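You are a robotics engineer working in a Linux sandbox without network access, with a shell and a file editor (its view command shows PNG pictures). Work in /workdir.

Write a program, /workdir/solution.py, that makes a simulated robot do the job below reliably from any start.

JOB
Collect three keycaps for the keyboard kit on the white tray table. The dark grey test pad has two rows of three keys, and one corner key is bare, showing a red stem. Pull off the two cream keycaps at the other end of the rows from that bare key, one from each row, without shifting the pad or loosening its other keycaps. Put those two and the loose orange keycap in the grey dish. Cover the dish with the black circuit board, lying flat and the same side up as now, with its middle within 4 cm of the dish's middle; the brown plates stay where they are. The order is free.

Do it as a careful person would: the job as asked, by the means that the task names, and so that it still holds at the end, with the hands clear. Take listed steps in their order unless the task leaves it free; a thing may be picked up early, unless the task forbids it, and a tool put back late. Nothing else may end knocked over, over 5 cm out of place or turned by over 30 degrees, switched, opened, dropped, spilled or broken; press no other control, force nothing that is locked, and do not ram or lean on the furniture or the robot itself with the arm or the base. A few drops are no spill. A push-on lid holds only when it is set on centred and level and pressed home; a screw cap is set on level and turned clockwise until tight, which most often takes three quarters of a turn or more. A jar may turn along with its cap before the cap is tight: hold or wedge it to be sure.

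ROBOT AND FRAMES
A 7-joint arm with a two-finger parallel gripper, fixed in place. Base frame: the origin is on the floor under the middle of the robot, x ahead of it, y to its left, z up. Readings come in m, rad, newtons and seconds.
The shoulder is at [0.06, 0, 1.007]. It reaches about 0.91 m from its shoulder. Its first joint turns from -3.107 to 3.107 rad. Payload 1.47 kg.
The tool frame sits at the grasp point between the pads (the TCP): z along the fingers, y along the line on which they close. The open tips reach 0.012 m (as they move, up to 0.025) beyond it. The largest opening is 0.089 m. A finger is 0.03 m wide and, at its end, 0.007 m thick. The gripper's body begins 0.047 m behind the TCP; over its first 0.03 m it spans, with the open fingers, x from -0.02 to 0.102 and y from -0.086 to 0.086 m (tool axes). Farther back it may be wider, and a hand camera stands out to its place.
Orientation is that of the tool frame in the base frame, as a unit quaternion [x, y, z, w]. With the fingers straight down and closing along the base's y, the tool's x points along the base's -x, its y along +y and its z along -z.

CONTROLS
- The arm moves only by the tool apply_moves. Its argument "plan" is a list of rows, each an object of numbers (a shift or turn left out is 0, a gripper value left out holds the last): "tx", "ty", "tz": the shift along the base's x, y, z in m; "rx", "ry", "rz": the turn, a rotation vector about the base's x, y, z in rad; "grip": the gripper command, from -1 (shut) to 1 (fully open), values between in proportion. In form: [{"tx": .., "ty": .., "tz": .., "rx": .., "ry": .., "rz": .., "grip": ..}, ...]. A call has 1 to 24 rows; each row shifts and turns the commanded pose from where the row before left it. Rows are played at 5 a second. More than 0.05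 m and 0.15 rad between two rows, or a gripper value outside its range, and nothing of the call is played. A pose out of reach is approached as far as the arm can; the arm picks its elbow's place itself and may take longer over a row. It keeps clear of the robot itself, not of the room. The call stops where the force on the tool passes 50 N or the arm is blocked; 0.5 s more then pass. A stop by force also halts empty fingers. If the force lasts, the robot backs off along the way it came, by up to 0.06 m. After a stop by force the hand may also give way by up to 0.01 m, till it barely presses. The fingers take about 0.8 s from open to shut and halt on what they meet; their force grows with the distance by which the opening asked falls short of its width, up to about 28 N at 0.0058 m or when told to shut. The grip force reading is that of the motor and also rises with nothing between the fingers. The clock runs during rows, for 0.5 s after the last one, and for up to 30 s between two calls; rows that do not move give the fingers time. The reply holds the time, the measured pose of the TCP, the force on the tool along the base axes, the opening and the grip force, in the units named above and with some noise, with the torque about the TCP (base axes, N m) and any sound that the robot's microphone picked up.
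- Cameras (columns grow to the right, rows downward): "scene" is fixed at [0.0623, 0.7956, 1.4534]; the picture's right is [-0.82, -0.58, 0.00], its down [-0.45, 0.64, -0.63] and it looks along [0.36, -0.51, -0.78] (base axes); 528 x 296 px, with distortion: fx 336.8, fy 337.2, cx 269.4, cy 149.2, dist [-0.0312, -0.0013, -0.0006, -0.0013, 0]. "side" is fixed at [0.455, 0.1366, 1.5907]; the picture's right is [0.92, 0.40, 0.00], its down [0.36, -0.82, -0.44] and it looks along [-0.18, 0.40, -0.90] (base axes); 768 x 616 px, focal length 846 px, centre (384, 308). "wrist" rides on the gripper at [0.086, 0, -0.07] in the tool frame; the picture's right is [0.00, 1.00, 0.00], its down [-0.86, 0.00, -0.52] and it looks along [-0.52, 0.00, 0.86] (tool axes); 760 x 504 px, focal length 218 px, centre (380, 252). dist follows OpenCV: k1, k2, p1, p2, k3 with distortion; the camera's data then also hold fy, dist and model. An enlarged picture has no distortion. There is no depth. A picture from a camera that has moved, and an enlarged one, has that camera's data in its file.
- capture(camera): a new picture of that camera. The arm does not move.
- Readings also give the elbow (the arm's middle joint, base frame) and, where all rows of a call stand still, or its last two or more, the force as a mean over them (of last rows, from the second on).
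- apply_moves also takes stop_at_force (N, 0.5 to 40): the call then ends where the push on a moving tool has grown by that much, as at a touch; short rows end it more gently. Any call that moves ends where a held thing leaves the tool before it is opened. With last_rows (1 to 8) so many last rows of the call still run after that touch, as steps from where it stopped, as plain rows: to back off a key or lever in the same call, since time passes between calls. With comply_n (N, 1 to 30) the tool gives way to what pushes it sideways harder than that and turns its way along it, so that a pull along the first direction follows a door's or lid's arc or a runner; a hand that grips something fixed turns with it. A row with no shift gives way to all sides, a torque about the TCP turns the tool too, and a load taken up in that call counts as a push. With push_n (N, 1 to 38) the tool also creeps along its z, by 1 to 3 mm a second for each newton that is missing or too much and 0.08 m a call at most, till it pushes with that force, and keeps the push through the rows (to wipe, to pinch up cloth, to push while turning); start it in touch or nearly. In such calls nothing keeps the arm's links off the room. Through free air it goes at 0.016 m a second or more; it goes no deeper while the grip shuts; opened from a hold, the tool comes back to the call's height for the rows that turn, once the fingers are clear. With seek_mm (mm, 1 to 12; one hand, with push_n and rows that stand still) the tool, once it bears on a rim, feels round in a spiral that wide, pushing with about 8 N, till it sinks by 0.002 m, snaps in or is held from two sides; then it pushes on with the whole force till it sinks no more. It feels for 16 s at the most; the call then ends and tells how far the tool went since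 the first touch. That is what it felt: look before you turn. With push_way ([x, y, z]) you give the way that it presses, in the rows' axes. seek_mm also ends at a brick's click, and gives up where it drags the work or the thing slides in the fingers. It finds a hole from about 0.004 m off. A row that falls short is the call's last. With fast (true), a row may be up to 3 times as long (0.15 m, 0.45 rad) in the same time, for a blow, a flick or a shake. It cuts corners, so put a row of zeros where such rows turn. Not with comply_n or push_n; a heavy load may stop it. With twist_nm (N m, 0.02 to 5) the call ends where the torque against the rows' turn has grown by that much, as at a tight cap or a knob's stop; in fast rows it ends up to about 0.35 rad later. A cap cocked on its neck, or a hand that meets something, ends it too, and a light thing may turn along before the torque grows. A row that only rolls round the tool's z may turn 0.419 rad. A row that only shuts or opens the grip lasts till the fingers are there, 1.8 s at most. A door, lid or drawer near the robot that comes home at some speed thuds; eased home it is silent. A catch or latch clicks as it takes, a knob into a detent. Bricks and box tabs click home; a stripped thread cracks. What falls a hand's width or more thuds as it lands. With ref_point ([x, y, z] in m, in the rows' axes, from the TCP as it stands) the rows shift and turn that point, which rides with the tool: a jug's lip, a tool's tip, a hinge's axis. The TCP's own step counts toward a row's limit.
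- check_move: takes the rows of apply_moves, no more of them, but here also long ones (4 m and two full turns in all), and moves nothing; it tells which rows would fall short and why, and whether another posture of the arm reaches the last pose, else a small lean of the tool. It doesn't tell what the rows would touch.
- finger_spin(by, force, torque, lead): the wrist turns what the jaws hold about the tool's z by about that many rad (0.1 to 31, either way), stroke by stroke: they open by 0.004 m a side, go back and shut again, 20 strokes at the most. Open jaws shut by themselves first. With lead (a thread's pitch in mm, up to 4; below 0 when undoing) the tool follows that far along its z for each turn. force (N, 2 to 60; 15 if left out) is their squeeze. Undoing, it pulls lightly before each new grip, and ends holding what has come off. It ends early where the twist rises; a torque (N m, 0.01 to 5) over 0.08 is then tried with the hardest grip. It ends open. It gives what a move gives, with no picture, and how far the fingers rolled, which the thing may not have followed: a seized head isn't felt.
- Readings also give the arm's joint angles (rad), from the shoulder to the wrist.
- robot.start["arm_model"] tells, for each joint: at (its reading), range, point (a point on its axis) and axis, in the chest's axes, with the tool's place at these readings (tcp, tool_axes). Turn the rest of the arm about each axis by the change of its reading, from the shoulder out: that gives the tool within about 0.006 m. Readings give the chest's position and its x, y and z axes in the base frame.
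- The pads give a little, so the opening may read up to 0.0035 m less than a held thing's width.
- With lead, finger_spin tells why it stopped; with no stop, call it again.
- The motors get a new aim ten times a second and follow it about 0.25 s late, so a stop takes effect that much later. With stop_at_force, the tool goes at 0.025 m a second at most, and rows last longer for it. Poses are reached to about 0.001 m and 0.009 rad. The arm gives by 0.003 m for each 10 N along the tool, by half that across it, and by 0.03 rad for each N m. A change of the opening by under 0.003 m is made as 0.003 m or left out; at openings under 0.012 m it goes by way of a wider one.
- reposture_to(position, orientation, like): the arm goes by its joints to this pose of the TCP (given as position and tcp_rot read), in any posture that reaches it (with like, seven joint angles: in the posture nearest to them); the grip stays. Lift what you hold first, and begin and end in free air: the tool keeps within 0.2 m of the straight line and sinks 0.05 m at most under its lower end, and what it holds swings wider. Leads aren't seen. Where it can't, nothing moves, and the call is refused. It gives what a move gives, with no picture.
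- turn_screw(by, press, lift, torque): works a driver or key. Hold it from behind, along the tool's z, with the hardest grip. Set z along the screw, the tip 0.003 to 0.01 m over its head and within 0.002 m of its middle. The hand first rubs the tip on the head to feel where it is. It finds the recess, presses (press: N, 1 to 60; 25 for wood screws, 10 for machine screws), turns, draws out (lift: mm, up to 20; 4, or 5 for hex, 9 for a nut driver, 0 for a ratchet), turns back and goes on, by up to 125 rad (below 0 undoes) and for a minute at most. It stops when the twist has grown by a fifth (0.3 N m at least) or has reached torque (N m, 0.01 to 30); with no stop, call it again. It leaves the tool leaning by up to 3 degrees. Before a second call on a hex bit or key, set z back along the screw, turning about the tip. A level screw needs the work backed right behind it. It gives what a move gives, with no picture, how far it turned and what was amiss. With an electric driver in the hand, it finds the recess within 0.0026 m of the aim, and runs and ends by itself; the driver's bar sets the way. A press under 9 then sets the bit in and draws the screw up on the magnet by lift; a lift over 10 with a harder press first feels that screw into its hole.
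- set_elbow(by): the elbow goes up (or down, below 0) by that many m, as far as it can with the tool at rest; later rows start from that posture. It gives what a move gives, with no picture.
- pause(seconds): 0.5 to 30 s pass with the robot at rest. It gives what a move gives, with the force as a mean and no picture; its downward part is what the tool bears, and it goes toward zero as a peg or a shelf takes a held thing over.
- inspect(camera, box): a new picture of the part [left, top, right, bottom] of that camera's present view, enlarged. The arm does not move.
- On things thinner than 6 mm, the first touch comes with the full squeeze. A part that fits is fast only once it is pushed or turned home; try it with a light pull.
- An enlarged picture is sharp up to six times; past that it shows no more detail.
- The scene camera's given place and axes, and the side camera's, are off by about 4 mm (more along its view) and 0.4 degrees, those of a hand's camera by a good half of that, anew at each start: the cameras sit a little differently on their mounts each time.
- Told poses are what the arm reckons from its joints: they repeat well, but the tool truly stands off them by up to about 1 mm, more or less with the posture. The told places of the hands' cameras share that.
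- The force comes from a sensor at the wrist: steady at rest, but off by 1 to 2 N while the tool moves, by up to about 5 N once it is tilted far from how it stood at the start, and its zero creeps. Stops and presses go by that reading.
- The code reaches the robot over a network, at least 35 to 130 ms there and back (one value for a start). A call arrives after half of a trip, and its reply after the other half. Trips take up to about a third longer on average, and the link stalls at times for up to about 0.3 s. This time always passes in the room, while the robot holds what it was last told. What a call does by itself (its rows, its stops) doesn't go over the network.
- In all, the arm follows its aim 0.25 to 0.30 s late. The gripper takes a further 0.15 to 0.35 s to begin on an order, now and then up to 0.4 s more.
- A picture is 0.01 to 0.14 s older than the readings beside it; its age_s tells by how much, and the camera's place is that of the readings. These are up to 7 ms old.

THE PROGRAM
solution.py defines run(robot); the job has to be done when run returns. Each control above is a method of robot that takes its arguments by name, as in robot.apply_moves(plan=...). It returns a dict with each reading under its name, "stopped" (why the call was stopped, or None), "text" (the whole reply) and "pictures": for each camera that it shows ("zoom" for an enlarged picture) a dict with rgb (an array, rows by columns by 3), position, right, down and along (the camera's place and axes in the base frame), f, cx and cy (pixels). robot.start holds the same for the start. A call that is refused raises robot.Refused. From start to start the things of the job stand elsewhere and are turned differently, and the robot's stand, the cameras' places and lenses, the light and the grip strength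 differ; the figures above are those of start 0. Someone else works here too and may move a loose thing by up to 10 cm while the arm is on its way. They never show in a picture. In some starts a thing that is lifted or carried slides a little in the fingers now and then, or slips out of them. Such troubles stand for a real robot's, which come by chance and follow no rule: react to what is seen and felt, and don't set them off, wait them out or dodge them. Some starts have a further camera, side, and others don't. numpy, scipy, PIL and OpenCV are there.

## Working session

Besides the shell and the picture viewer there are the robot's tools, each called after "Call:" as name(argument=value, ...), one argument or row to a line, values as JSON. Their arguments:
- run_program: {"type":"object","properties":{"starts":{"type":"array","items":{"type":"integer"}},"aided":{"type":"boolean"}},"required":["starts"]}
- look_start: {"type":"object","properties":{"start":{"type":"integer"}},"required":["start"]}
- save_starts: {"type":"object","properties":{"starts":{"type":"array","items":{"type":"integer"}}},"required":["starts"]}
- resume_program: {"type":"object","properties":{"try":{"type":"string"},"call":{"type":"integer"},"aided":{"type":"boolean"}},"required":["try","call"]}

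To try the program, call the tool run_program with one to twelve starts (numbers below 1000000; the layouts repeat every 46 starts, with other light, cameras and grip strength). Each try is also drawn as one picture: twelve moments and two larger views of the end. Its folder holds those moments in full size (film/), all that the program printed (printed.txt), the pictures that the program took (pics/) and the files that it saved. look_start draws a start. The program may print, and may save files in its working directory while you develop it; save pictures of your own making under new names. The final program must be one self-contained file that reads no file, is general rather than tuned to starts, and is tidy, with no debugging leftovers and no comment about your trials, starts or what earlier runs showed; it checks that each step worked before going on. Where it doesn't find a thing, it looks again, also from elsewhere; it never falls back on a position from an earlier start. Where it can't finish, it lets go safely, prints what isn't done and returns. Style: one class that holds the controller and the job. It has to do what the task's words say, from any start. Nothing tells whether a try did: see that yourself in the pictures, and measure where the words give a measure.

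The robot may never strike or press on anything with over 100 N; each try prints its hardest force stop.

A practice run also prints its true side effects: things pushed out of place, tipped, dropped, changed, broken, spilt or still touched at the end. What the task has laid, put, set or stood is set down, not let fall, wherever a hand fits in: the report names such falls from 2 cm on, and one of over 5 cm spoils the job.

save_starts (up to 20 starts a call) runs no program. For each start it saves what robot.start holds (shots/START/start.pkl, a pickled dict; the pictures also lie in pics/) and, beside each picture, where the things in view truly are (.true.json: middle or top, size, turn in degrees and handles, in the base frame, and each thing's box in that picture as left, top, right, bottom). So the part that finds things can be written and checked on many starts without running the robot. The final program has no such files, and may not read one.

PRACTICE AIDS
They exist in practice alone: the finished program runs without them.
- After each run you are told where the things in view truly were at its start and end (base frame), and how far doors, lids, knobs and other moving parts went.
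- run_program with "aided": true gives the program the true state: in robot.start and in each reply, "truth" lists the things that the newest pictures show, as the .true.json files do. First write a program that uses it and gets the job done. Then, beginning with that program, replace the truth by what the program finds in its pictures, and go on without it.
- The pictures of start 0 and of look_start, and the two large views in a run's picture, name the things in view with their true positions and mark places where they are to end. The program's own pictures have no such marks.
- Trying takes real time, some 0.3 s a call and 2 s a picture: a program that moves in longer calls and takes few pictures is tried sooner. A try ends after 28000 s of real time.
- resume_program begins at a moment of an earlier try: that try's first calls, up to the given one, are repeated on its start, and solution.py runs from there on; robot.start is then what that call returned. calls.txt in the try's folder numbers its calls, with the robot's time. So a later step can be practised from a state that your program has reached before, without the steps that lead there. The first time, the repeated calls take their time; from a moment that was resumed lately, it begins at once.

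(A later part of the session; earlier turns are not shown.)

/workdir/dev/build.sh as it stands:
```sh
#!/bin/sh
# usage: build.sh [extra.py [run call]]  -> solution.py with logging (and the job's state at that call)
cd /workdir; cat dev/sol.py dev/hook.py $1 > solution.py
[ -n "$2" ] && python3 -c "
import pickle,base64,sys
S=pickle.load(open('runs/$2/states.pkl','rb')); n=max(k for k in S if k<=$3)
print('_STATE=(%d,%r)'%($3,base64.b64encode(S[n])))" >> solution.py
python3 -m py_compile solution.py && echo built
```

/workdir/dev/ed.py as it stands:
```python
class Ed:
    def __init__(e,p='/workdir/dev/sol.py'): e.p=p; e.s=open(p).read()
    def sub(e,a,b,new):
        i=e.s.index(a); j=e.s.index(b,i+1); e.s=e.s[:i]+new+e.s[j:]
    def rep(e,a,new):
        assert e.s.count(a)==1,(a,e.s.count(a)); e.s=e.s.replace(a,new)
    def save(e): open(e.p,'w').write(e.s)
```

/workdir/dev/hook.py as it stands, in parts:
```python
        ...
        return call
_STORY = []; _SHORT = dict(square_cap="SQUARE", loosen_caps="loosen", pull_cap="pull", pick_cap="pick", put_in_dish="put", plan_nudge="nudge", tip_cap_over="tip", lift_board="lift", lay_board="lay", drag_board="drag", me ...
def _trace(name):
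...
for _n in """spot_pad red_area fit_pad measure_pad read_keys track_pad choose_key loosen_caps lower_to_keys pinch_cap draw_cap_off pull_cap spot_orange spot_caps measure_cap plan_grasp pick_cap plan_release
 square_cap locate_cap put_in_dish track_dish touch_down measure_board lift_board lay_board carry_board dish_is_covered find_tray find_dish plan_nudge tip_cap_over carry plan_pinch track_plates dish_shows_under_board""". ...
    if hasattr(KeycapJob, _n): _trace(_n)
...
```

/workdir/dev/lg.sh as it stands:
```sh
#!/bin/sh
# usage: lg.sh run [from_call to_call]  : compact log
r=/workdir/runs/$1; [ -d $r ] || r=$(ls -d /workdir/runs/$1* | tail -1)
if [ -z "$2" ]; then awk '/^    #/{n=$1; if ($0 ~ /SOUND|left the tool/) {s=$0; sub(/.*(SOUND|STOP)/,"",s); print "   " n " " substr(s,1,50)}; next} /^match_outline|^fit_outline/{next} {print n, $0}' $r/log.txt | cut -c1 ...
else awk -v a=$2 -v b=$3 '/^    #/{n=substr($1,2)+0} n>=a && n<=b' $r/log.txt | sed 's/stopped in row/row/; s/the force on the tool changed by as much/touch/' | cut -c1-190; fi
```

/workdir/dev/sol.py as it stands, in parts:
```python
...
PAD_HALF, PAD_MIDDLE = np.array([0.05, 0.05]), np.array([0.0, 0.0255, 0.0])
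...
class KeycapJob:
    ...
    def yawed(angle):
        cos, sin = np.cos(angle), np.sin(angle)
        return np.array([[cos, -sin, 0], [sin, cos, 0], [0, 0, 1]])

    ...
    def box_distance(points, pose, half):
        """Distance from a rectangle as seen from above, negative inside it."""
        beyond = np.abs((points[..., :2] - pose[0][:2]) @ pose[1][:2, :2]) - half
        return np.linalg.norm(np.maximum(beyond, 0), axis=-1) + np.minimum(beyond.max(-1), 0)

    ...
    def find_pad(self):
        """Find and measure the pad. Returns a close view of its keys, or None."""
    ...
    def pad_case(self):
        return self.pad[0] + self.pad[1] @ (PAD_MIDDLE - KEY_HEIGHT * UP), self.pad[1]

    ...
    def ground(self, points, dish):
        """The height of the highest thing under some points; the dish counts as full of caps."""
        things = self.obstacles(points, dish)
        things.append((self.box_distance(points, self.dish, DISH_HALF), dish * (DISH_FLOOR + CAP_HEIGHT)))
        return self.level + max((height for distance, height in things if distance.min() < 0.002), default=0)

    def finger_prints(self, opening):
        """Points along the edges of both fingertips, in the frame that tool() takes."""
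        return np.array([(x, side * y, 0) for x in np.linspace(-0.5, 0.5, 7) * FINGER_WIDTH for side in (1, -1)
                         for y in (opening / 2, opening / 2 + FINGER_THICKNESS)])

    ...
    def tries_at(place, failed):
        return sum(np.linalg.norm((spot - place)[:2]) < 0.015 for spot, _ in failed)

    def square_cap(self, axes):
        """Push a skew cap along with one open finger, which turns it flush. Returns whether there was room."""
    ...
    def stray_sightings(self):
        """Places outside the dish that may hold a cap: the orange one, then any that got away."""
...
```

```bash
cd /workdir; for r in 087_start215 087_start31 087_start123 087_start204 087_start214; do echo == $r; sh dev/lg.sh $r | grep "plan_grasp\|locate_cap\|square_cap\|TRUTH orange\|put_in\|TRUTH grey" | cut -c1-120 | tail -22; done; n=$(awk '/^    #/{n=substr($1,2)} /^plan_grasp/{print n; exit}' runs/087_start123/log.txt); sh dev/lg.sh 087_start123 $((n+7)) $((n+14)) | cut -c1-150
```

```text
== 087_start215
       TRUTH orange keycap ([0.425, 0.373, 0.744], 48.0, 0)
       TRUTH grey test dish ([0.454, 0.514, 0.749], -86.0, 0)
#84 put_in_dish -> True
#109 put_in_dish -> True
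#120 locate_cap -> ([0.4252, 0.3735, 0.7446],A(50.0,tilt 0.0))
#120 plan_grasp -> ([0.427, 0.3833, 0.7446],A(-100.0,tilt 0.0),0.0326)
#130       TRUTH orange keycap ([0.414, 0.375, 0.745], 50.0, 0)
#131 square_cap -> True
#140 locate_cap -> ([0.4135, 0.3753, 0.7446],A(50.0,tilt 0.0))
#140 plan_grasp -> ([0.4161, 0.3849, 0.7446],A(-105.0,tilt 0.0),0.0319)
#150       TRUTH orange keycap ([0.402, 0.377, 0.744], 55.0, 0)
#151 square_cap -> True
#160 locate_cap -> ([0.4024, 0.3779, 0.7446],A(55.0,tilt 0.0))
#160 plan_grasp -> ([0.4067, 0.387, 0.7446],A(-115.0,tilt 0.0),0.0289)
#174       TRUTH orange keycap ([0.401, 0.377, 0.783], 64.0, 2)
#175       TRUTH orange keycap ([0.429, 0.504, 0.782], 3.0, 1)
#177       TRUTH orange keycap ([0.429, 0.504, 0.754], 3.0, 1)
#178       TRUTH orange keycap ([0.429, 0.504, 0.749], 3.0, 1)
#180 put_in_dish -> True
== 087_start31
       TRUTH orange keycap ([0.425, 0.373, 0.744], 48.0, 0)
       TRUTH grey test dish ([0.454, 0.514, 0.749], -86.0, 0)
#47       TRUTH grey test dish ([0.459, 0.467, 0.749], -86.0, 0)
#87 put_in_dish -> True
#111 put_in_dish -> True
#122 locate_cap -> ([0.4256, 0.3722, 0.745],A(50.0,tilt 0.0))
#122 plan_grasp -> ([0.4273, 0.3821, 0.745],A(-100.0,tilt 0.0),0.0326)
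#132       TRUTH orange keycap ([0.413, 0.375, 0.744], 51.0, 0)
#133 square_cap -> True
#142 locate_cap -> ([0.4136, 0.3745, 0.745],A(50.0,tilt 0.0))
#142 plan_grasp -> ([0.4162, 0.3841, 0.745],A(-105.0,tilt 0.0),0.0319)
#152       TRUTH orange keycap ([0.404, 0.377, 0.744], 55.0, 0)
#153 square_cap -> True
#162 locate_cap -> ([0.4045, 0.3762, 0.745],A(55.0,tilt 0.0))
#162 plan_grasp -> ([0.4087, 0.3853, 0.745],A(-115.0,tilt 0.0),0.0289)
#177       TRUTH orange keycap ([0.405, 0.376, 0.783], 65.0, 0)
#178       TRUTH orange keycap ([0.44, 0.445, 0.784], 4.0, 1)
#180       TRUTH orange keycap ([0.44, 0.444, 0.754], 4.0, 1)
#181       TRUTH orange keycap ([0.44, 0.444, 0.749], 4.0, 1)
#183 put_in_dish -> True
== 087_start123
       TRUTH grey test dish ([0.454, 0.514, 0.749], -86.0, 0)
#83 put_in_dish -> True
#108 put_in_dish -> True
#119 locate_cap -> ([0.4252, 0.3718, 0.7444],A(45.0,tilt 0.0))
#119 plan_grasp -> ([0.4234, 0.3816, 0.7444],A(100.0,tilt 0.0),0.0331)
#130       TRUTH orange keycap ([0.436, 0.375, 0.744], 47.0, 0)
#131 square_cap -> True
#140 locate_cap -> ([0.4357, 0.3739, 0.7444],A(45.0,tilt 0.0))
#140 plan_grasp -> ([0.4331, 0.3836, 0.7444],A(105.0,tilt 0.0),0.0326)
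#151       TRUTH orange keycap ([0.446, 0.377, 0.744], 45.0, 0)
#152 square_cap -> True
#161 locate_cap -> ([0.4461, 0.3763, 0.7444],A(45.0,tilt 0.0))
#161 plan_grasp -> ([0.4419, 0.3853, 0.7444],A(115.0,tilt 0.0),0.0311)
#172       TRUTH orange keycap ([0.454, 0.381, 0.744], 41.0, 0)
#173 square_cap -> True
#182 locate_cap -> ([0.4542, 0.3797, 0.7444],A(40.0,tilt 0.0))
#182 plan_grasp -> ([0.4478, 0.3874, 0.7444],A(130.0,tilt 0.0),0.0260)
#195       TRUTH orange keycap ([0.454, 0.381, 0.783], 40.0, 0)
#196       TRUTH orange keycap ([0.45, 0.505, 0.782], 93.0, 1)
#198       TRUTH orange keycap ([0.45, 0.505, 0.754], 93.0, 1)
#199       TRUTH orange keycap ([0.45, 0.505, 0.749], 93.0, 1)
#201 put_in_dish -> True
== 087_start204
       TRUTH orange keycap ([0.345, 0.421, 0.744], 64.0, 0)
       TRUTH grey test dish ([0.405, 0.55, 0.749], -90.0, 0)
#84 put_in_dish -> True
#108 put_in_dish -> True
#119 locate_cap -> ([0.3445, 0.4199, 0.7446],A(60.0,tilt 0.0))
#119 plan_grasp -> ([0.3454, 0.4299, 0.7446],A(-95.0,tilt 0.0),0.0319)
#129       TRUTH orange keycap ([0.335, 0.421, 0.744], 67.0, 0)
#130 square_cap -> True
#139 locate_cap -> ([0.3342, 0.4205, 0.7446],A(65.0,tilt 0.0))
#139 plan_grasp -> ([0.336, 0.4303, 0.7446],A(-100.0,tilt 0.0),0.0300)
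#153       TRUTH orange keycap ([0.334, 0.42, 0.784], 80.0, 0)
#154       TRUTH orange keycap ([0.36, 0.506, 0.762], 33.0, 0)
#154 put_in_dish -> False
#174 locate_cap -> ([0.3603, 0.5053, 0.7626],A(35.0,tilt 0.0))
#174 plan_grasp -> ([0.3603, 0.5053, 0.7626],A(-145.0,tilt 0.0),0.0260)
#188       TRUTH orange keycap ([0.36, 0.506, 0.783], 36.0, 1)
#189       TRUTH orange keycap ([0.39, 0.565, 0.748], 1.0, 0)
#189 put_in_dish -> False
== 087_start214
#83 put_in_dish -> True
#107 put_in_dish -> True
#118 locate_cap -> ([0.4975, 0.37, 0.7448],A(30.0,tilt 0.0))
#118 plan_grasp -> ([0.4967, 0.38, 0.7448],A(95.0,tilt 0.0),0.0319)
#128       TRUTH orange keycap ([0.486, 0.37, 0.744], 27.0, 0)
#129 square_cap -> True
#138 locate_cap -> ([0.4857, 0.3702, 0.7448],A(25.0,tilt 0.0))
#138 plan_grasp -> ([0.4848, 0.3801, 0.7448],A(95.0,tilt 0.0),0.0311)
#148       TRUTH orange keycap ([0.475, 0.37, 0.744], 24.0, 0)
#149 square_cap -> True
#158 locate_cap -> ([0.4742, 0.3699, 0.7448],A(25.0,tilt 0.0))
#158 plan_grasp -> ([0.4734, 0.3799, 0.7448],A(95.0,tilt 0.0),0.0311)
#168       TRUTH orange keycap ([0.485, 0.37, 0.744], 19.0, 0)
#169 square_cap -> True
#178 locate_cap -> ([0.4842, 0.37, 0.7448],A(20.0,tilt 0.0))
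#178 plan_grasp -> ([0.4842, 0.374, 0.7448],A(-90.0,tilt 0.0),0.0311)
#190       TRUTH orange keycap ([0.485, 0.373, 0.745], 0.0, 0)
#192       TRUTH orange keycap ([0.485, 0.372, 0.783], 0.0, 0)
#193       TRUTH orange keycap ([0.441, 0.522, 0.782], -90.0, 0)
#195       TRUTH orange keycap ([0.44, 0.521, 0.753], -90.0, 0)
#196       TRUTH orange keycap ([0.44, 0.522, 0.749], -90.0, 0)
#198 put_in_dish -> True
    #126 apply2 t192 p[0.4228, 0.3816, 0.7872] F[0.1, 0.0, -0.1] M[0.01, 0.02, 0.01] w0.0335 g0 j7 1.70
    #127 apply10 t195 p[0.4229, 0.3814, 0.7678] F[-0.1, 0.1, 0.2] M[0.0, -0.01, 0.01] w0.0335 g0 j7 1.67
    #128 apply16 t197 p[0.4236, 0.3815, 0.7648] F[-0.2, -0.3, 0.6] M[0.06, 0.02, 0.0] w0.0335 g0 j7 1.66 STOP row 8: touch a
touch_down -> 0.0005
    #129 apply1 t198 p[0.4234, 0.381, 0.7668] F[0.3, -0.4, -0.2] M[0.07, 0.04, 0.0] w0.0335 g0 j7 1.67
    #130 apply9 t200 p[0.4395, 0.3838, 0.7674] F[0.0, -0.2, 0.0] M[0.04, 0.0, 0.0] w0.0335 g0 j7 1.66
      TRUTH orange keycap ([0.436, 0.375, 0.744], 47.0, 0)
    #131 apply5 t202 p[0.4371, 0.3835, 0.7973] F[0.0, -0.2, 0.1] M[0.04, 0.0, 0.0] w0.0335 g0 j7 1.69
square_cap -> True
pick_cap -> False
    #132 apply2 t203 p[0.4365, 0.3836, 0.825] F[0.1, 0.0, -0.1] M[0.01, 0.02, 0.01] w0.0335 g0 j7 1.73
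    #133 apply2 t204 p[0.4366, 0.3836, 0.825] F[0.0, 0.03, -0.11] M[0.0, -0.01, 0.01] w0.0605 g0 j7 1.72
```

```bash
cd /workdir/dev; cat > e16.py <<'EOF'
from ed import Ed
e=Ed()
e.rep('''    def square_cap(self, axes):
        """Push a skew cap along with one open finger, which turns it flush. Returns whether there was room."""
        prints = self.tips + self.finger_prints(self.opening) @ axes.T
        steps = np.arange(0.002, 0.0161, 0.002)
''','''    def free_cap(self, axes):
        """Slide the cap between the open fingers towards free ground. Returns whether there was room for that."""
        prints = self.tips + self.finger_prints(self.opening) @ axes.T
        steps = np.arange(0.002, 0.0221, 0.002)
''')
e.rep('''        way = max((axes[:, 1], -axes[:, 1]), key=run_out)
''','''        way = max((self.yawed(angle) @ axes[:, 1] for angle in np.radians([-18, 0, 18, 162, 180, 198])), key=run_out)
''')
e.rep('''        # A cap that is squeezed across its corners may shoot out.
''','''        # A cap that is squeezed across its corners may shoot out, so it is moved to where a square grasp fits.
''')
e.rep("and self.square_cap(axes)):","and self.free_cap(axes)):")
e.rep('''        for _ in range(12):
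            if len(self.in_dish) >= 3:
                break
            near = next((place for place in self.stray_sightings() if self.tries_at(place, failed) < 4), None)
''','''        for _ in range(16):
            if len(self.in_dish) >= 3:
                break
            near = next((place for place in self.stray_sightings() if self.tries_at(place, failed) < 4), None)
''')
e.save()
EOF
python3 e16.py; sed -i 's/square_cap="SQUARE"/free_cap="FREE"/; s/ square_cap locate_cap/ free_cap locate_cap/' hook.py; cd ..; sh dev/build.sh; awk 'length>120' dev/sol.py
```

```text
built
```

Call:
run_program(
  starts=[123,215,204,214,220],
  aided=true,
)

```text
start 123: the program ran to its end; ended at 323 s after 210 calls; force stops 0; side effects: none; picture: runs/088_start123/film.png
truly, at the start (base frame, m): keycap four middle [0.551, 0.415, 0.765], turned 0.0 degrees; test dish top [0.454, 0.514, 0.744], turned -86.0 degrees; keycap one middle [0.551, 0.434, 0.765], turned 0.0 degrees; orange keycap middle [0.425, 0.373, 0.744], turned 48.0 degrees; black circuit board middle [0.337, 0.518, 0.747], turned -90.0 degrees; grey test dish middle [0.454, 0.514, 0.749], turned -86.0 degrees; six-key test pad middle [0.57, 0.45, 0.751], turned 0.0 degrees; striped scarf middle [0.756, 0.171, 0.776]; keycap five middle [0.57, 0.415, 0.765], turned 0.0 degrees; keycap two middle [0.57, 0.434, 0.765], turned 0.0 degrees; keycap three middle [0.589, 0.434, 0.765], turned 0.0 degrees
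truly, at the end (base frame, m): keycap four middle [0.478, 0.494, 0.748], turned 3.0 degrees; test dish top [0.454, 0.514, 0.744], turned -86.0 degrees; keycap one middle [0.473, 0.532, 0.748], turned 3.0 degrees; orange keycap middle [0.444, 0.498, 0.748], turned 93.0 degrees; black circuit board middle [0.461, 0.52, 0.759], turned -87.0 degrees; grey test dish middle [0.454, 0.514, 0.749], turned -86.0 degrees; six-key test pad middle [0.569, 0.449, 0.751], turned 0.0 degrees; six-key test pad cord middle [0.579, 0.534, 0.766]; test key one middle [0.55, 0.433, 0.762], slid to -0.0 (shut 0.0, open 0.004); keycap two middle [0.569, 0.433, 0.765], turned 0.0 degrees; test key four middle [0.549, 0.414, 0.762], slid to -0.0 (shut 0.0, open 0.004); keycap three middle [0.588, 0.433, 0.765], turned 0.0 degrees; keycap five middle [0.568, 0.414, 0.765], turned 0.0 degrees; six-key test pad plug middle [0.57, 0.599, 0.761], turned -1.0 degrees; brown stepped plate middle [0.34, 0.517, 0.744], turned -90.0 degrees; brown stepped plate middle [0.34, 0.517, 0.741], turned -90.0 degrees
truly, parts that move: test key six slides from 0 (shut) to 4 (open) mm: -0 at the start, -0 to -0 on the way, -0 at the end; test key four slides from 0 (shut) to 4 (open) mm: -0 at the start, -0 to 1.1 on the way, -0 at the end; test key one slides from 0 (shut) to 4 (open) mm: -0 at the start, -0 to -0 on the way, -0 at the end
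Done.
pad+ loosen pull+ put+ pull+ put+ FREE+ pick- FREE+ pick- pick+ put+ lift+ lay
t=323 calls=210 level=0.7399

start 215: the program ran to its end; ended at 313 s after 210 calls; force stops 0; side effects: none; picture: runs/088_start215/film.png
truly, at the start (base frame, m): keycap four middle [0.551, 0.415, 0.765], turned 0.0 degrees; test dish top [0.454, 0.514, 0.744], turned -86.0 degrees; keycap one middle [0.551, 0.434, 0.765], turned 0.0 degrees; orange keycap middle [0.425, 0.373, 0.744], turned 48.0 degrees; black circuit board middle [0.337, 0.518, 0.747], turned -90.0 degrees; grey test dish middle [0.454, 0.514, 0.749], turned -86.0 degrees; six-key test pad middle [0.57, 0.45, 0.751], turned 0.0 degrees; striped scarf middle [0.756, 0.171, 0.776]; keycap five middle [0.57, 0.415, 0.765], turned 0.0 degrees
truly, at the end (base frame, m): keycap four middle [0.479, 0.498, 0.748], turned 3.0 degrees; test dish top [0.456, 0.515, 0.744], turned -86.0 degrees; keycap one middle [0.473, 0.537, 0.748], turned 3.0 degrees; orange keycap middle [0.432, 0.505, 0.748], turned 3.0 degrees; black circuit board middle [0.442, 0.523, 0.759], turned -89.0 degrees; grey test dish middle [0.456, 0.515, 0.749], turned -86.0 degrees; six-key test pad middle [0.57, 0.454, 0.751], turned -1.0 degrees; test key one middle [0.55, 0.439, 0.762], slid to -0.0 (shut 0.0, open 0.004); six-key test pad cord middle [0.581, 0.538, 0.767]; keycap two middle [0.569, 0.438, 0.765], turned -1.0 degrees; test key four middle [0.55, 0.42, 0.762], slid to -0.0 (shut 0.0, open 0.004); keycap five middle [0.569, 0.419, 0.765], turned -1.0 degrees; keycap three middle [0.588, 0.438, 0.765], turned -1.0 degrees; six-key test pad plug middle [0.57, 0.6, 0.761], turned 0.0 degrees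; test key six middle [0.588, 0.419, 0.762], slid to -0.0 (shut 0.0, open 0.004); brown stepped plate middle [0.34, 0.518, 0.744], turned -90.0 degrees
truly, parts that move: test key six slides from 0 (shut) to 4 (open) mm: -0 at the start, -0 to -0 on the way, -0 at the end; test key four slides from 0 (shut) to 4 (open) mm: -0 at the start, -0 to -0 on the way, -0 at the end; test key one slides from 0 (shut) to 4 (open) mm: -0 at the start, -0 to -0 on the way, -0 at the end
Done.
pad+ loosen pull+ put+ pull+ put+ FREE+ pick- FREE+ pick- pick+ put+ lift+ lay
t=313 calls=210 level=0.7399

start 204: the program ran to its end; ended at 353 s after 229 calls; force stops 0; side effects: none; picture: runs/088_start204/film.png
truly, at the start (base frame, m): keycap four middle [0.501, 0.465, 0.765], turned 0.0 degrees; test dish top [0.405, 0.55, 0.744], turned -90.0 degrees; keycap one middle [0.501, 0.484, 0.765], turned 0.0 degrees; orange keycap middle [0.345, 0.421, 0.744], turned 64.0 degrees; black circuit board middle [0.287, 0.568, 0.747], turned -90.0 degrees; grey test dish middle [0.405, 0.55, 0.749], turned -90.0 degrees; six-key test pad middle [0.52, 0.5, 0.751], turned 0.0 degrees; keycap five middle [0.52, 0.465, 0.765], turned 0.0 degrees; keycap two middle [0.52, 0.484, 0.765], turned 0.0 degrees; test key six middle [0.539, 0.465, 0.762], slid to -0.0 (shut 0.0, open 0.004); keycap three middle [0.539, 0.484, 0.765], turned 0.0 degrees; striped scarf middle [0.706, 0.221, 0.776]; brown stepped plate middle [0.286, 0.566, 0.744], turned -90.0 degrees; brown stepped plate middle [0.286, 0.566, 0.741], turned -90.0 degrees; six-key test pad cord middle [0.53, 0.585, 0.766]
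truly, at the end (base frame, m): keycap four middle [0.428, 0.613, 0.748], turned -1.0 degrees; test dish top [0.402, 0.597, 0.744], turned -90.0 degrees; keycap one middle [0.407, 0.574, 0.748], turned 0.0 degrees; orange keycap middle [0.39, 0.615, 0.748], turned 90.0 degrees; black circuit board middle [0.408, 0.601, 0.759], turned -92.0 degrees; grey test dish middle [0.402, 0.597, 0.749], turned -90.0 degrees; six-key test pad middle [0.52, 0.499, 0.751], turned 0.0 degrees; six-key test pad cord middle [0.529, 0.585, 0.766]; test key one middle [0.5, 0.483, 0.762], slid to -0.0 (shut 0.0, open 0.004); six-key test pad plug middle [0.52, 0.649, 0.761], turned 0.0 degrees; keycap two middle [0.52, 0.483, 0.765], turned 0.0 degrees; keycap five middle [0.52, 0.464, 0.765], turned 0.0 degrees; keycap three middle [0.539, 0.483, 0.765], turned 0.0 degrees; test key six middle [0.539, 0.464, 0.762], slid to -0.0 (shut 0.0, open 0.004); brown stepped plate middle [0.289, 0.568, 0.744], turned -91.0 degrees; brown stepped plate middle [0.289, 0.568, 0.741], turned -91.0 degrees
truly, parts that move: test key six slides from 0 (shut) to 4 (open) mm: -0 at the start, -0 to -0 on the way, -0 at the end; test key four slides from 0 (shut) to 4 (open) mm: -0 at the start, -0 to 1.7 on the way, -0 at the end; test key one slides from 0 (shut) to 4 (open) mm: -0 at the start, -0 to -0 on the way, -0 at the end
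Done.
pad+ loosen pull+ put+ pull+ put+ FREE+ pick- pick+ put- pick+ put+ lift+ lay
t=353 calls=229 level=0.7404

start 214: the program ran to its end; ended at 303 s after 194 calls; force stops 0; side effects: none; picture: runs/088_start214/film.png
truly, at the start (base frame, m): keycap four middle [0.551, 0.415, 0.765], turned 0.0 degrees; test dish top [0.455, 0.5, 0.744], turned -90.0 degrees; keycap one middle [0.551, 0.434, 0.765], turned 0.0 degrees; orange keycap middle [0.498, 0.37, 0.745], turned 32.0 degrees; black circuit board middle [0.336, 0.518, 0.747], turned -90.0 degrees; grey test dish middle [0.455, 0.5, 0.749], turned -90.0 degrees; six-key test pad middle [0.57, 0.45, 0.751], turned 0.0 degrees; keycap five middle [0.57, 0.415, 0.765], turned 0.0 degrees; striped scarf middle [0.756, 0.171, 0.776]; test key six middle [0.589, 0.415, 0.762], slid to -0.0 (shut 0.0, open 0.004); keycap two middle [0.57, 0.434, 0.765], turned 0.0 degrees; keycap three middle [0.589, 0.434, 0.765], turned 0.0 degrees
truly, at the end (base frame, m): keycap four middle [0.476, 0.516, 0.748], turned 0.0 degrees; test dish top [0.455, 0.5, 0.744], turned -90.0 degrees; keycap one middle [0.454, 0.479, 0.748], turned 0.0 degrees; orange keycap middle [0.439, 0.519, 0.748], turned 90.0 degrees; black circuit board middle [0.459, 0.5, 0.759], turned -92.0 degrees; grey test dish middle [0.455, 0.5, 0.749], turned -90.0 degrees; six-key test pad middle [0.569, 0.45, 0.751], turned 0.0 degrees; six-key test pad cord middle [0.579, 0.535, 0.766]; six-key test pad plug middle [0.57, 0.6, 0.761], turned -1.0 degrees; test key one middle [0.55, 0.434, 0.762], slid to -0.0 (shut 0.0, open 0.004); keycap two middle [0.569, 0.434, 0.765], turned 0.0 degrees; test key four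 middle [0.55, 0.415, 0.762], slid to -0.0 (shut 0.0, open 0.004); keycap three middle [0.588, 0.434, 0.765], turned 0.0 degrees; keycap five middle [0.569, 0.415, 0.765], turned 0.0 degrees; test key six middle [0.588, 0.414, 0.762], slid to -0.0 (shut 0.0, open 0.004); brown stepped plate middle [0.339, 0.518, 0.744], turned -90.0 degrees
truly, parts that move: test key six slides from 0 (shut) to 4 (open) mm: -0 at the start, -0 to -0 on the way, -0 at the end; test key four slides from 0 (shut) to 4 (open) mm: -0 at the start, -0 to -0 on the way, -0 at the end; test key one slides from 0 (shut) to 4 (open) mm: -0 at the start, -0 to -0 on the way, -0 at the end
Done.
pad+ loosen pull+ put+ pull+ put+ FREE+ pick- pick+ put+ lift+ lay
t=303 calls=194 level=0.7402

start 220: the program ran to its end; ended at 261 s after 172 calls; force stops 0; side effects: none; picture: runs/088_start220/film.png
truly, at the start (base frame, m): keycap four middle [0.501, 0.415, 0.765], turned 0.0 degrees; test dish top [0.405, 0.5, 0.744], turned -90.0 degrees; keycap one middle [0.501, 0.434, 0.765], turned 0.0 degrees; orange keycap middle [0.409, 0.374, 0.744], turned 93.0 degrees; black circuit board middle [0.286, 0.518, 0.747], turned -90.0 degrees; grey test dish middle [0.405, 0.5, 0.749], turned -90.0 degrees; six-key test pad middle [0.52, 0.45, 0.751], turned 0.0 degrees; striped scarf middle [0.706, 0.171, 0.776]; keycap five middle [0.52, 0.415, 0.765], turned 0.0 degrees; test key six middle [0.539, 0.415, 0.762], slid to -0.0 (shut 0.0, open 0.004); keycap two middle [0.52, 0.434, 0.765], turned 0.0 degrees; keycap three middle [0.539, 0.434, 0.765], turned 0.0 degrees
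truly, at the end (base frame, m): keycap four middle [0.43, 0.518, 0.748], turned -1.0 degrees; test dish top [0.405, 0.5, 0.744], turned -90.0 degrees; keycap one middle [0.413, 0.48, 0.748], turned 0.0 degrees; orange keycap middle [0.403, 0.522, 0.748], turned -180.0 degrees; black circuit board middle [0.411, 0.502, 0.759], turned -93.0 degrees; grey test dish middle [0.405, 0.5, 0.749], turned -90.0 degrees; six-key test pad middle [0.52, 0.455, 0.751], turned -1.0 degrees; six-key test pad cord middle [0.531, 0.538, 0.768]; six-key test pad plug middle [0.52, 0.601, 0.761], turned 0.0 degrees; test key one middle [0.501, 0.439, 0.762], slid to -0.0 (shut 0.0, open 0.004); keycap two middle [0.52, 0.439, 0.765], turned -1.0 degrees; test key four middle [0.501, 0.42, 0.762], slid to -0.0 (shut 0.0, open 0.004); keycap three middle [0.539, 0.438, 0.765], turned -1.0 degrees; keycap five middle [0.52, 0.42, 0.765], turned -1.0 degrees; test key six middle [0.539, 0.419, 0.762], slid to -0.0 (shut 0.0, open 0.004); brown stepped plate middle [0.291, 0.518, 0.744], turned -91.0 degrees
truly, parts that move: test key six slides from 0 (shut) to 4 (open) mm: -0 at the start, -0 to -0 on the way, -0 at the end; test key four slides from 0 (shut) to 4 (open) mm: -0 at the start, -0 to 1 on the way, -0 at the end; test key one slides from 0 (shut) to 4 (open) mm: -0 at the start, -0 to -0 on the way, -0 at the end
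Done.
pad+ loosen pull+ put+ pull+ put+ pick+ put+ lift+ lay
t=261 calls=172 level=0.7400
```

```bash
cd /workdir; for r in 088_start123 088_start215 088_start204 088_start214; do echo == $r; sh dev/lg.sh $r | grep "plan_grasp\|free_cap\|TRUTH orange\|put_in\|TRUTH grey" | cut -c1-120 | tail -16; done
```

```text
== 088_start123
       TRUTH orange keycap ([0.425, 0.373, 0.744], 48.0, 0)
       TRUTH grey test dish ([0.454, 0.514, 0.749], -86.0, 0)
#83 put_in_dish -> True
#107 put_in_dish -> True
#118 plan_grasp -> ([0.4227, 0.3818, 0.7444],A(105.0,tilt 0.0),0.0326)
#128       TRUTH orange keycap ([0.44, 0.377, 0.744], 45.0, 0)
#129 free_cap -> True
#138 plan_grasp -> ([0.4357, 0.3853, 0.7444],A(115.0,tilt 0.0),0.0311)
#148       TRUTH orange keycap ([0.455, 0.384, 0.744], 38.0, 0)
#149 free_cap -> True
#158 plan_grasp -> ([0.4524, 0.3868, 0.7444],A(125.0,tilt 0.0),0.0260)
#171       TRUTH orange keycap ([0.454, 0.384, 0.783], 35.0, 0)
#172       TRUTH orange keycap ([0.444, 0.498, 0.783], 93.0, 1)
#174       TRUTH orange keycap ([0.444, 0.498, 0.755], 93.0, 1)
#175       TRUTH orange keycap ([0.444, 0.498, 0.749], 93.0, 1)
#177 put_in_dish -> True
== 088_start215
       TRUTH grey test dish ([0.454, 0.514, 0.749], -86.0, 0)
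#83 put_in_dish -> True
#107 put_in_dish -> True
#118 plan_grasp -> ([0.4269, 0.3834, 0.7444],A(-100.0,tilt 0.0),0.0326)
#128       TRUTH orange keycap ([0.41, 0.376, 0.744], 51.0, 0)
#129 free_cap -> True
#138 plan_grasp -> ([0.4135, 0.3861, 0.7444],A(-110.0,tilt 0.0),0.0311)
#148       TRUTH orange keycap ([0.395, 0.381, 0.744], 60.0, 0)
#149 free_cap -> True
#158 plan_grasp -> ([0.399, 0.3881, 0.7444],A(-120.0,tilt 0.0),0.0260)
#173       TRUTH orange keycap ([0.396, 0.38, 0.783], 61.0, 0)
#174       TRUTH orange keycap ([0.431, 0.505, 0.782], 3.0, 1)
#176       TRUTH orange keycap ([0.43, 0.505, 0.754], 3.0, 1)
#177       TRUTH orange keycap ([0.431, 0.505, 0.749], 3.0, 1)
#179 put_in_dish -> True
#202       TRUTH grey test dish ([0.456, 0.515, 0.749], -86.0, 0)
== 088_start204
#85 put_in_dish -> True
#110 put_in_dish -> True
#121 plan_grasp -> ([0.3455, 0.4298, 0.7449],A(-95.0,tilt 0.0),0.0319)
#133       TRUTH orange keycap ([0.332, 0.423, 0.744], 71.0, 0)
#134 free_cap -> True
#143 plan_grasp -> ([0.3331, 0.431, 0.7449],A(-100.0,tilt 0.0),0.0289)
#158       TRUTH orange keycap ([0.332, 0.421, 0.783], 80.0, 0)
#159       TRUTH orange keycap ([0.386, 0.477, 0.745], 42.0, 179)
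#159 put_in_dish -> False
#175 plan_grasp -> ([0.3858, 0.477, 0.7449],A(-45.0,tilt 0.0),0.0260)
#188       TRUTH orange keycap ([0.385, 0.477, 0.783], 45.0, 178)
#189       TRUTH orange keycap ([0.39, 0.615, 0.783], 90.0, 178)
#191       TRUTH orange keycap ([0.39, 0.615, 0.754], 90.0, 178)
#192       TRUTH orange keycap ([0.39, 0.615, 0.749], 90.0, 178)
#193       TRUTH orange keycap ([0.39, 0.615, 0.748], 90.0, 180)
#194 put_in_dish -> True
== 088_start214
       TRUTH orange keycap ([0.498, 0.37, 0.745], 32.0, 2)
       TRUTH grey test dish ([0.455, 0.5, 0.749], -90.0, 0)
#85 put_in_dish -> True
#109 put_in_dish -> True
#120 plan_grasp -> ([0.4975, 0.3777, 0.7447],A(90.0,tilt 0.0),0.0326)
#126       TRUTH orange keycap ([0.441, 0.395, 0.744], 29.0, 0)
#132 free_cap -> True
#141 plan_grasp -> ([0.4401, 0.3938, 0.7447],A(120.0,tilt 0.0),0.0260)
#151       TRUTH orange keycap ([0.44, 0.393, 0.744], 31.0, 0)
#154       TRUTH orange keycap ([0.44, 0.393, 0.783], 30.0, 0)
#155       TRUTH orange keycap ([0.438, 0.52, 0.783], 90.0, 0)
#157       TRUTH orange keycap ([0.439, 0.519, 0.753], 90.0, 0)
#158       TRUTH orange keycap ([0.439, 0.519, 0.749], 90.0, 0)
#160 put_in_dish -> True
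```

```bash
cd /workdir/dev; cat > e17.py <<'EOF'
from ed import Ed
e=Ed()
e.rep('''        if self.box_distance(near, self.pad_case(), PAD_HALF) < 0.02 and self.find_pad() is None:
''','''        from_pad = self.box_distance(near, self.pad_case(), PAD_HALF)
        if from_pad < 0.02 and self.find_pad() is None:
''')
e.rep('''        if (np.abs(axes[:, 1] @ cap[1]).max() < np.cos(np.radians(18)) and self.tries_at(place, failed) < 3
                and self.free_cap(axes)):
''','''        skew = np.abs(axes[:, 1] @ cap[1]).max() < np.cos(np.radians(18))
        if skew and from_pad > 0 and self.tries_at(place, failed) < 3 and self.free_cap(axes):
''')
e.save()
EOF
python3 e17.py; cp sol.py sol_v15.py; diff sol_v14.py sol.py; cd ..; cp dev/sol.py solution.py; python3 -m py_compile solution.py; awk 'length>120' solution.py; md5sum solution.py
```

```text
1183a1184,1200
>     def free_cap(self, axes):
>         """Slide the cap between the open fingers towards free ground. Returns whether there was room for that."""
>         prints = self.tips + self.finger_prints(self.opening) @ axes.T
>         steps = np.arange(0.002, 0.0221, 0.002)
> 
>         def run_out(way):
>             rooms = self.clearance(prints + steps[:, None, None] * way, self.tips[2] - 0.001).min(1)
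>             return 0.002 * np.cumprod(rooms > 0.001).sum(), rooms[-1]
> 
>         way = max((self.yawed(angle) @ axes[:, 1] for angle in np.radians([-18, 0, 18, 162, 180, 198])), key=run_out)
>         distance = run_out(way)[0]
>         if distance < 0.009:
>             return False
>         self.feel(way, distance, 0.002)
>         self.move(self.position + 0.03 * UP - 0.003 * way, step=0.01)
>         return True
> 
1186c1203,1204
<         if self.box_distance(near, self.pad_case(), PAD_HALF) < 0.02 and self.find_pad() is None:
---
>         from_pad = self.box_distance(near, self.pad_case(), PAD_HALF)
>         if from_pad < 0.02 and self.find_pad() is None:
1213a1232,1235
>         # A cap that is squeezed across its corners may shoot out, so it is moved to where a square grasp fits.
>         skew = np.abs(axes[:, 1] @ cap[1]).max() < np.cos(np.radians(18))
>         if skew and from_pad > 0 and self.tries_at(place, failed) < 3 and self.free_cap(axes):
>             return False
1560c1582
<         for _ in range(12):
---
>         for _ in range(16):
6b9213155105ebadf3e9f2ef4b40af69  solution.py
```

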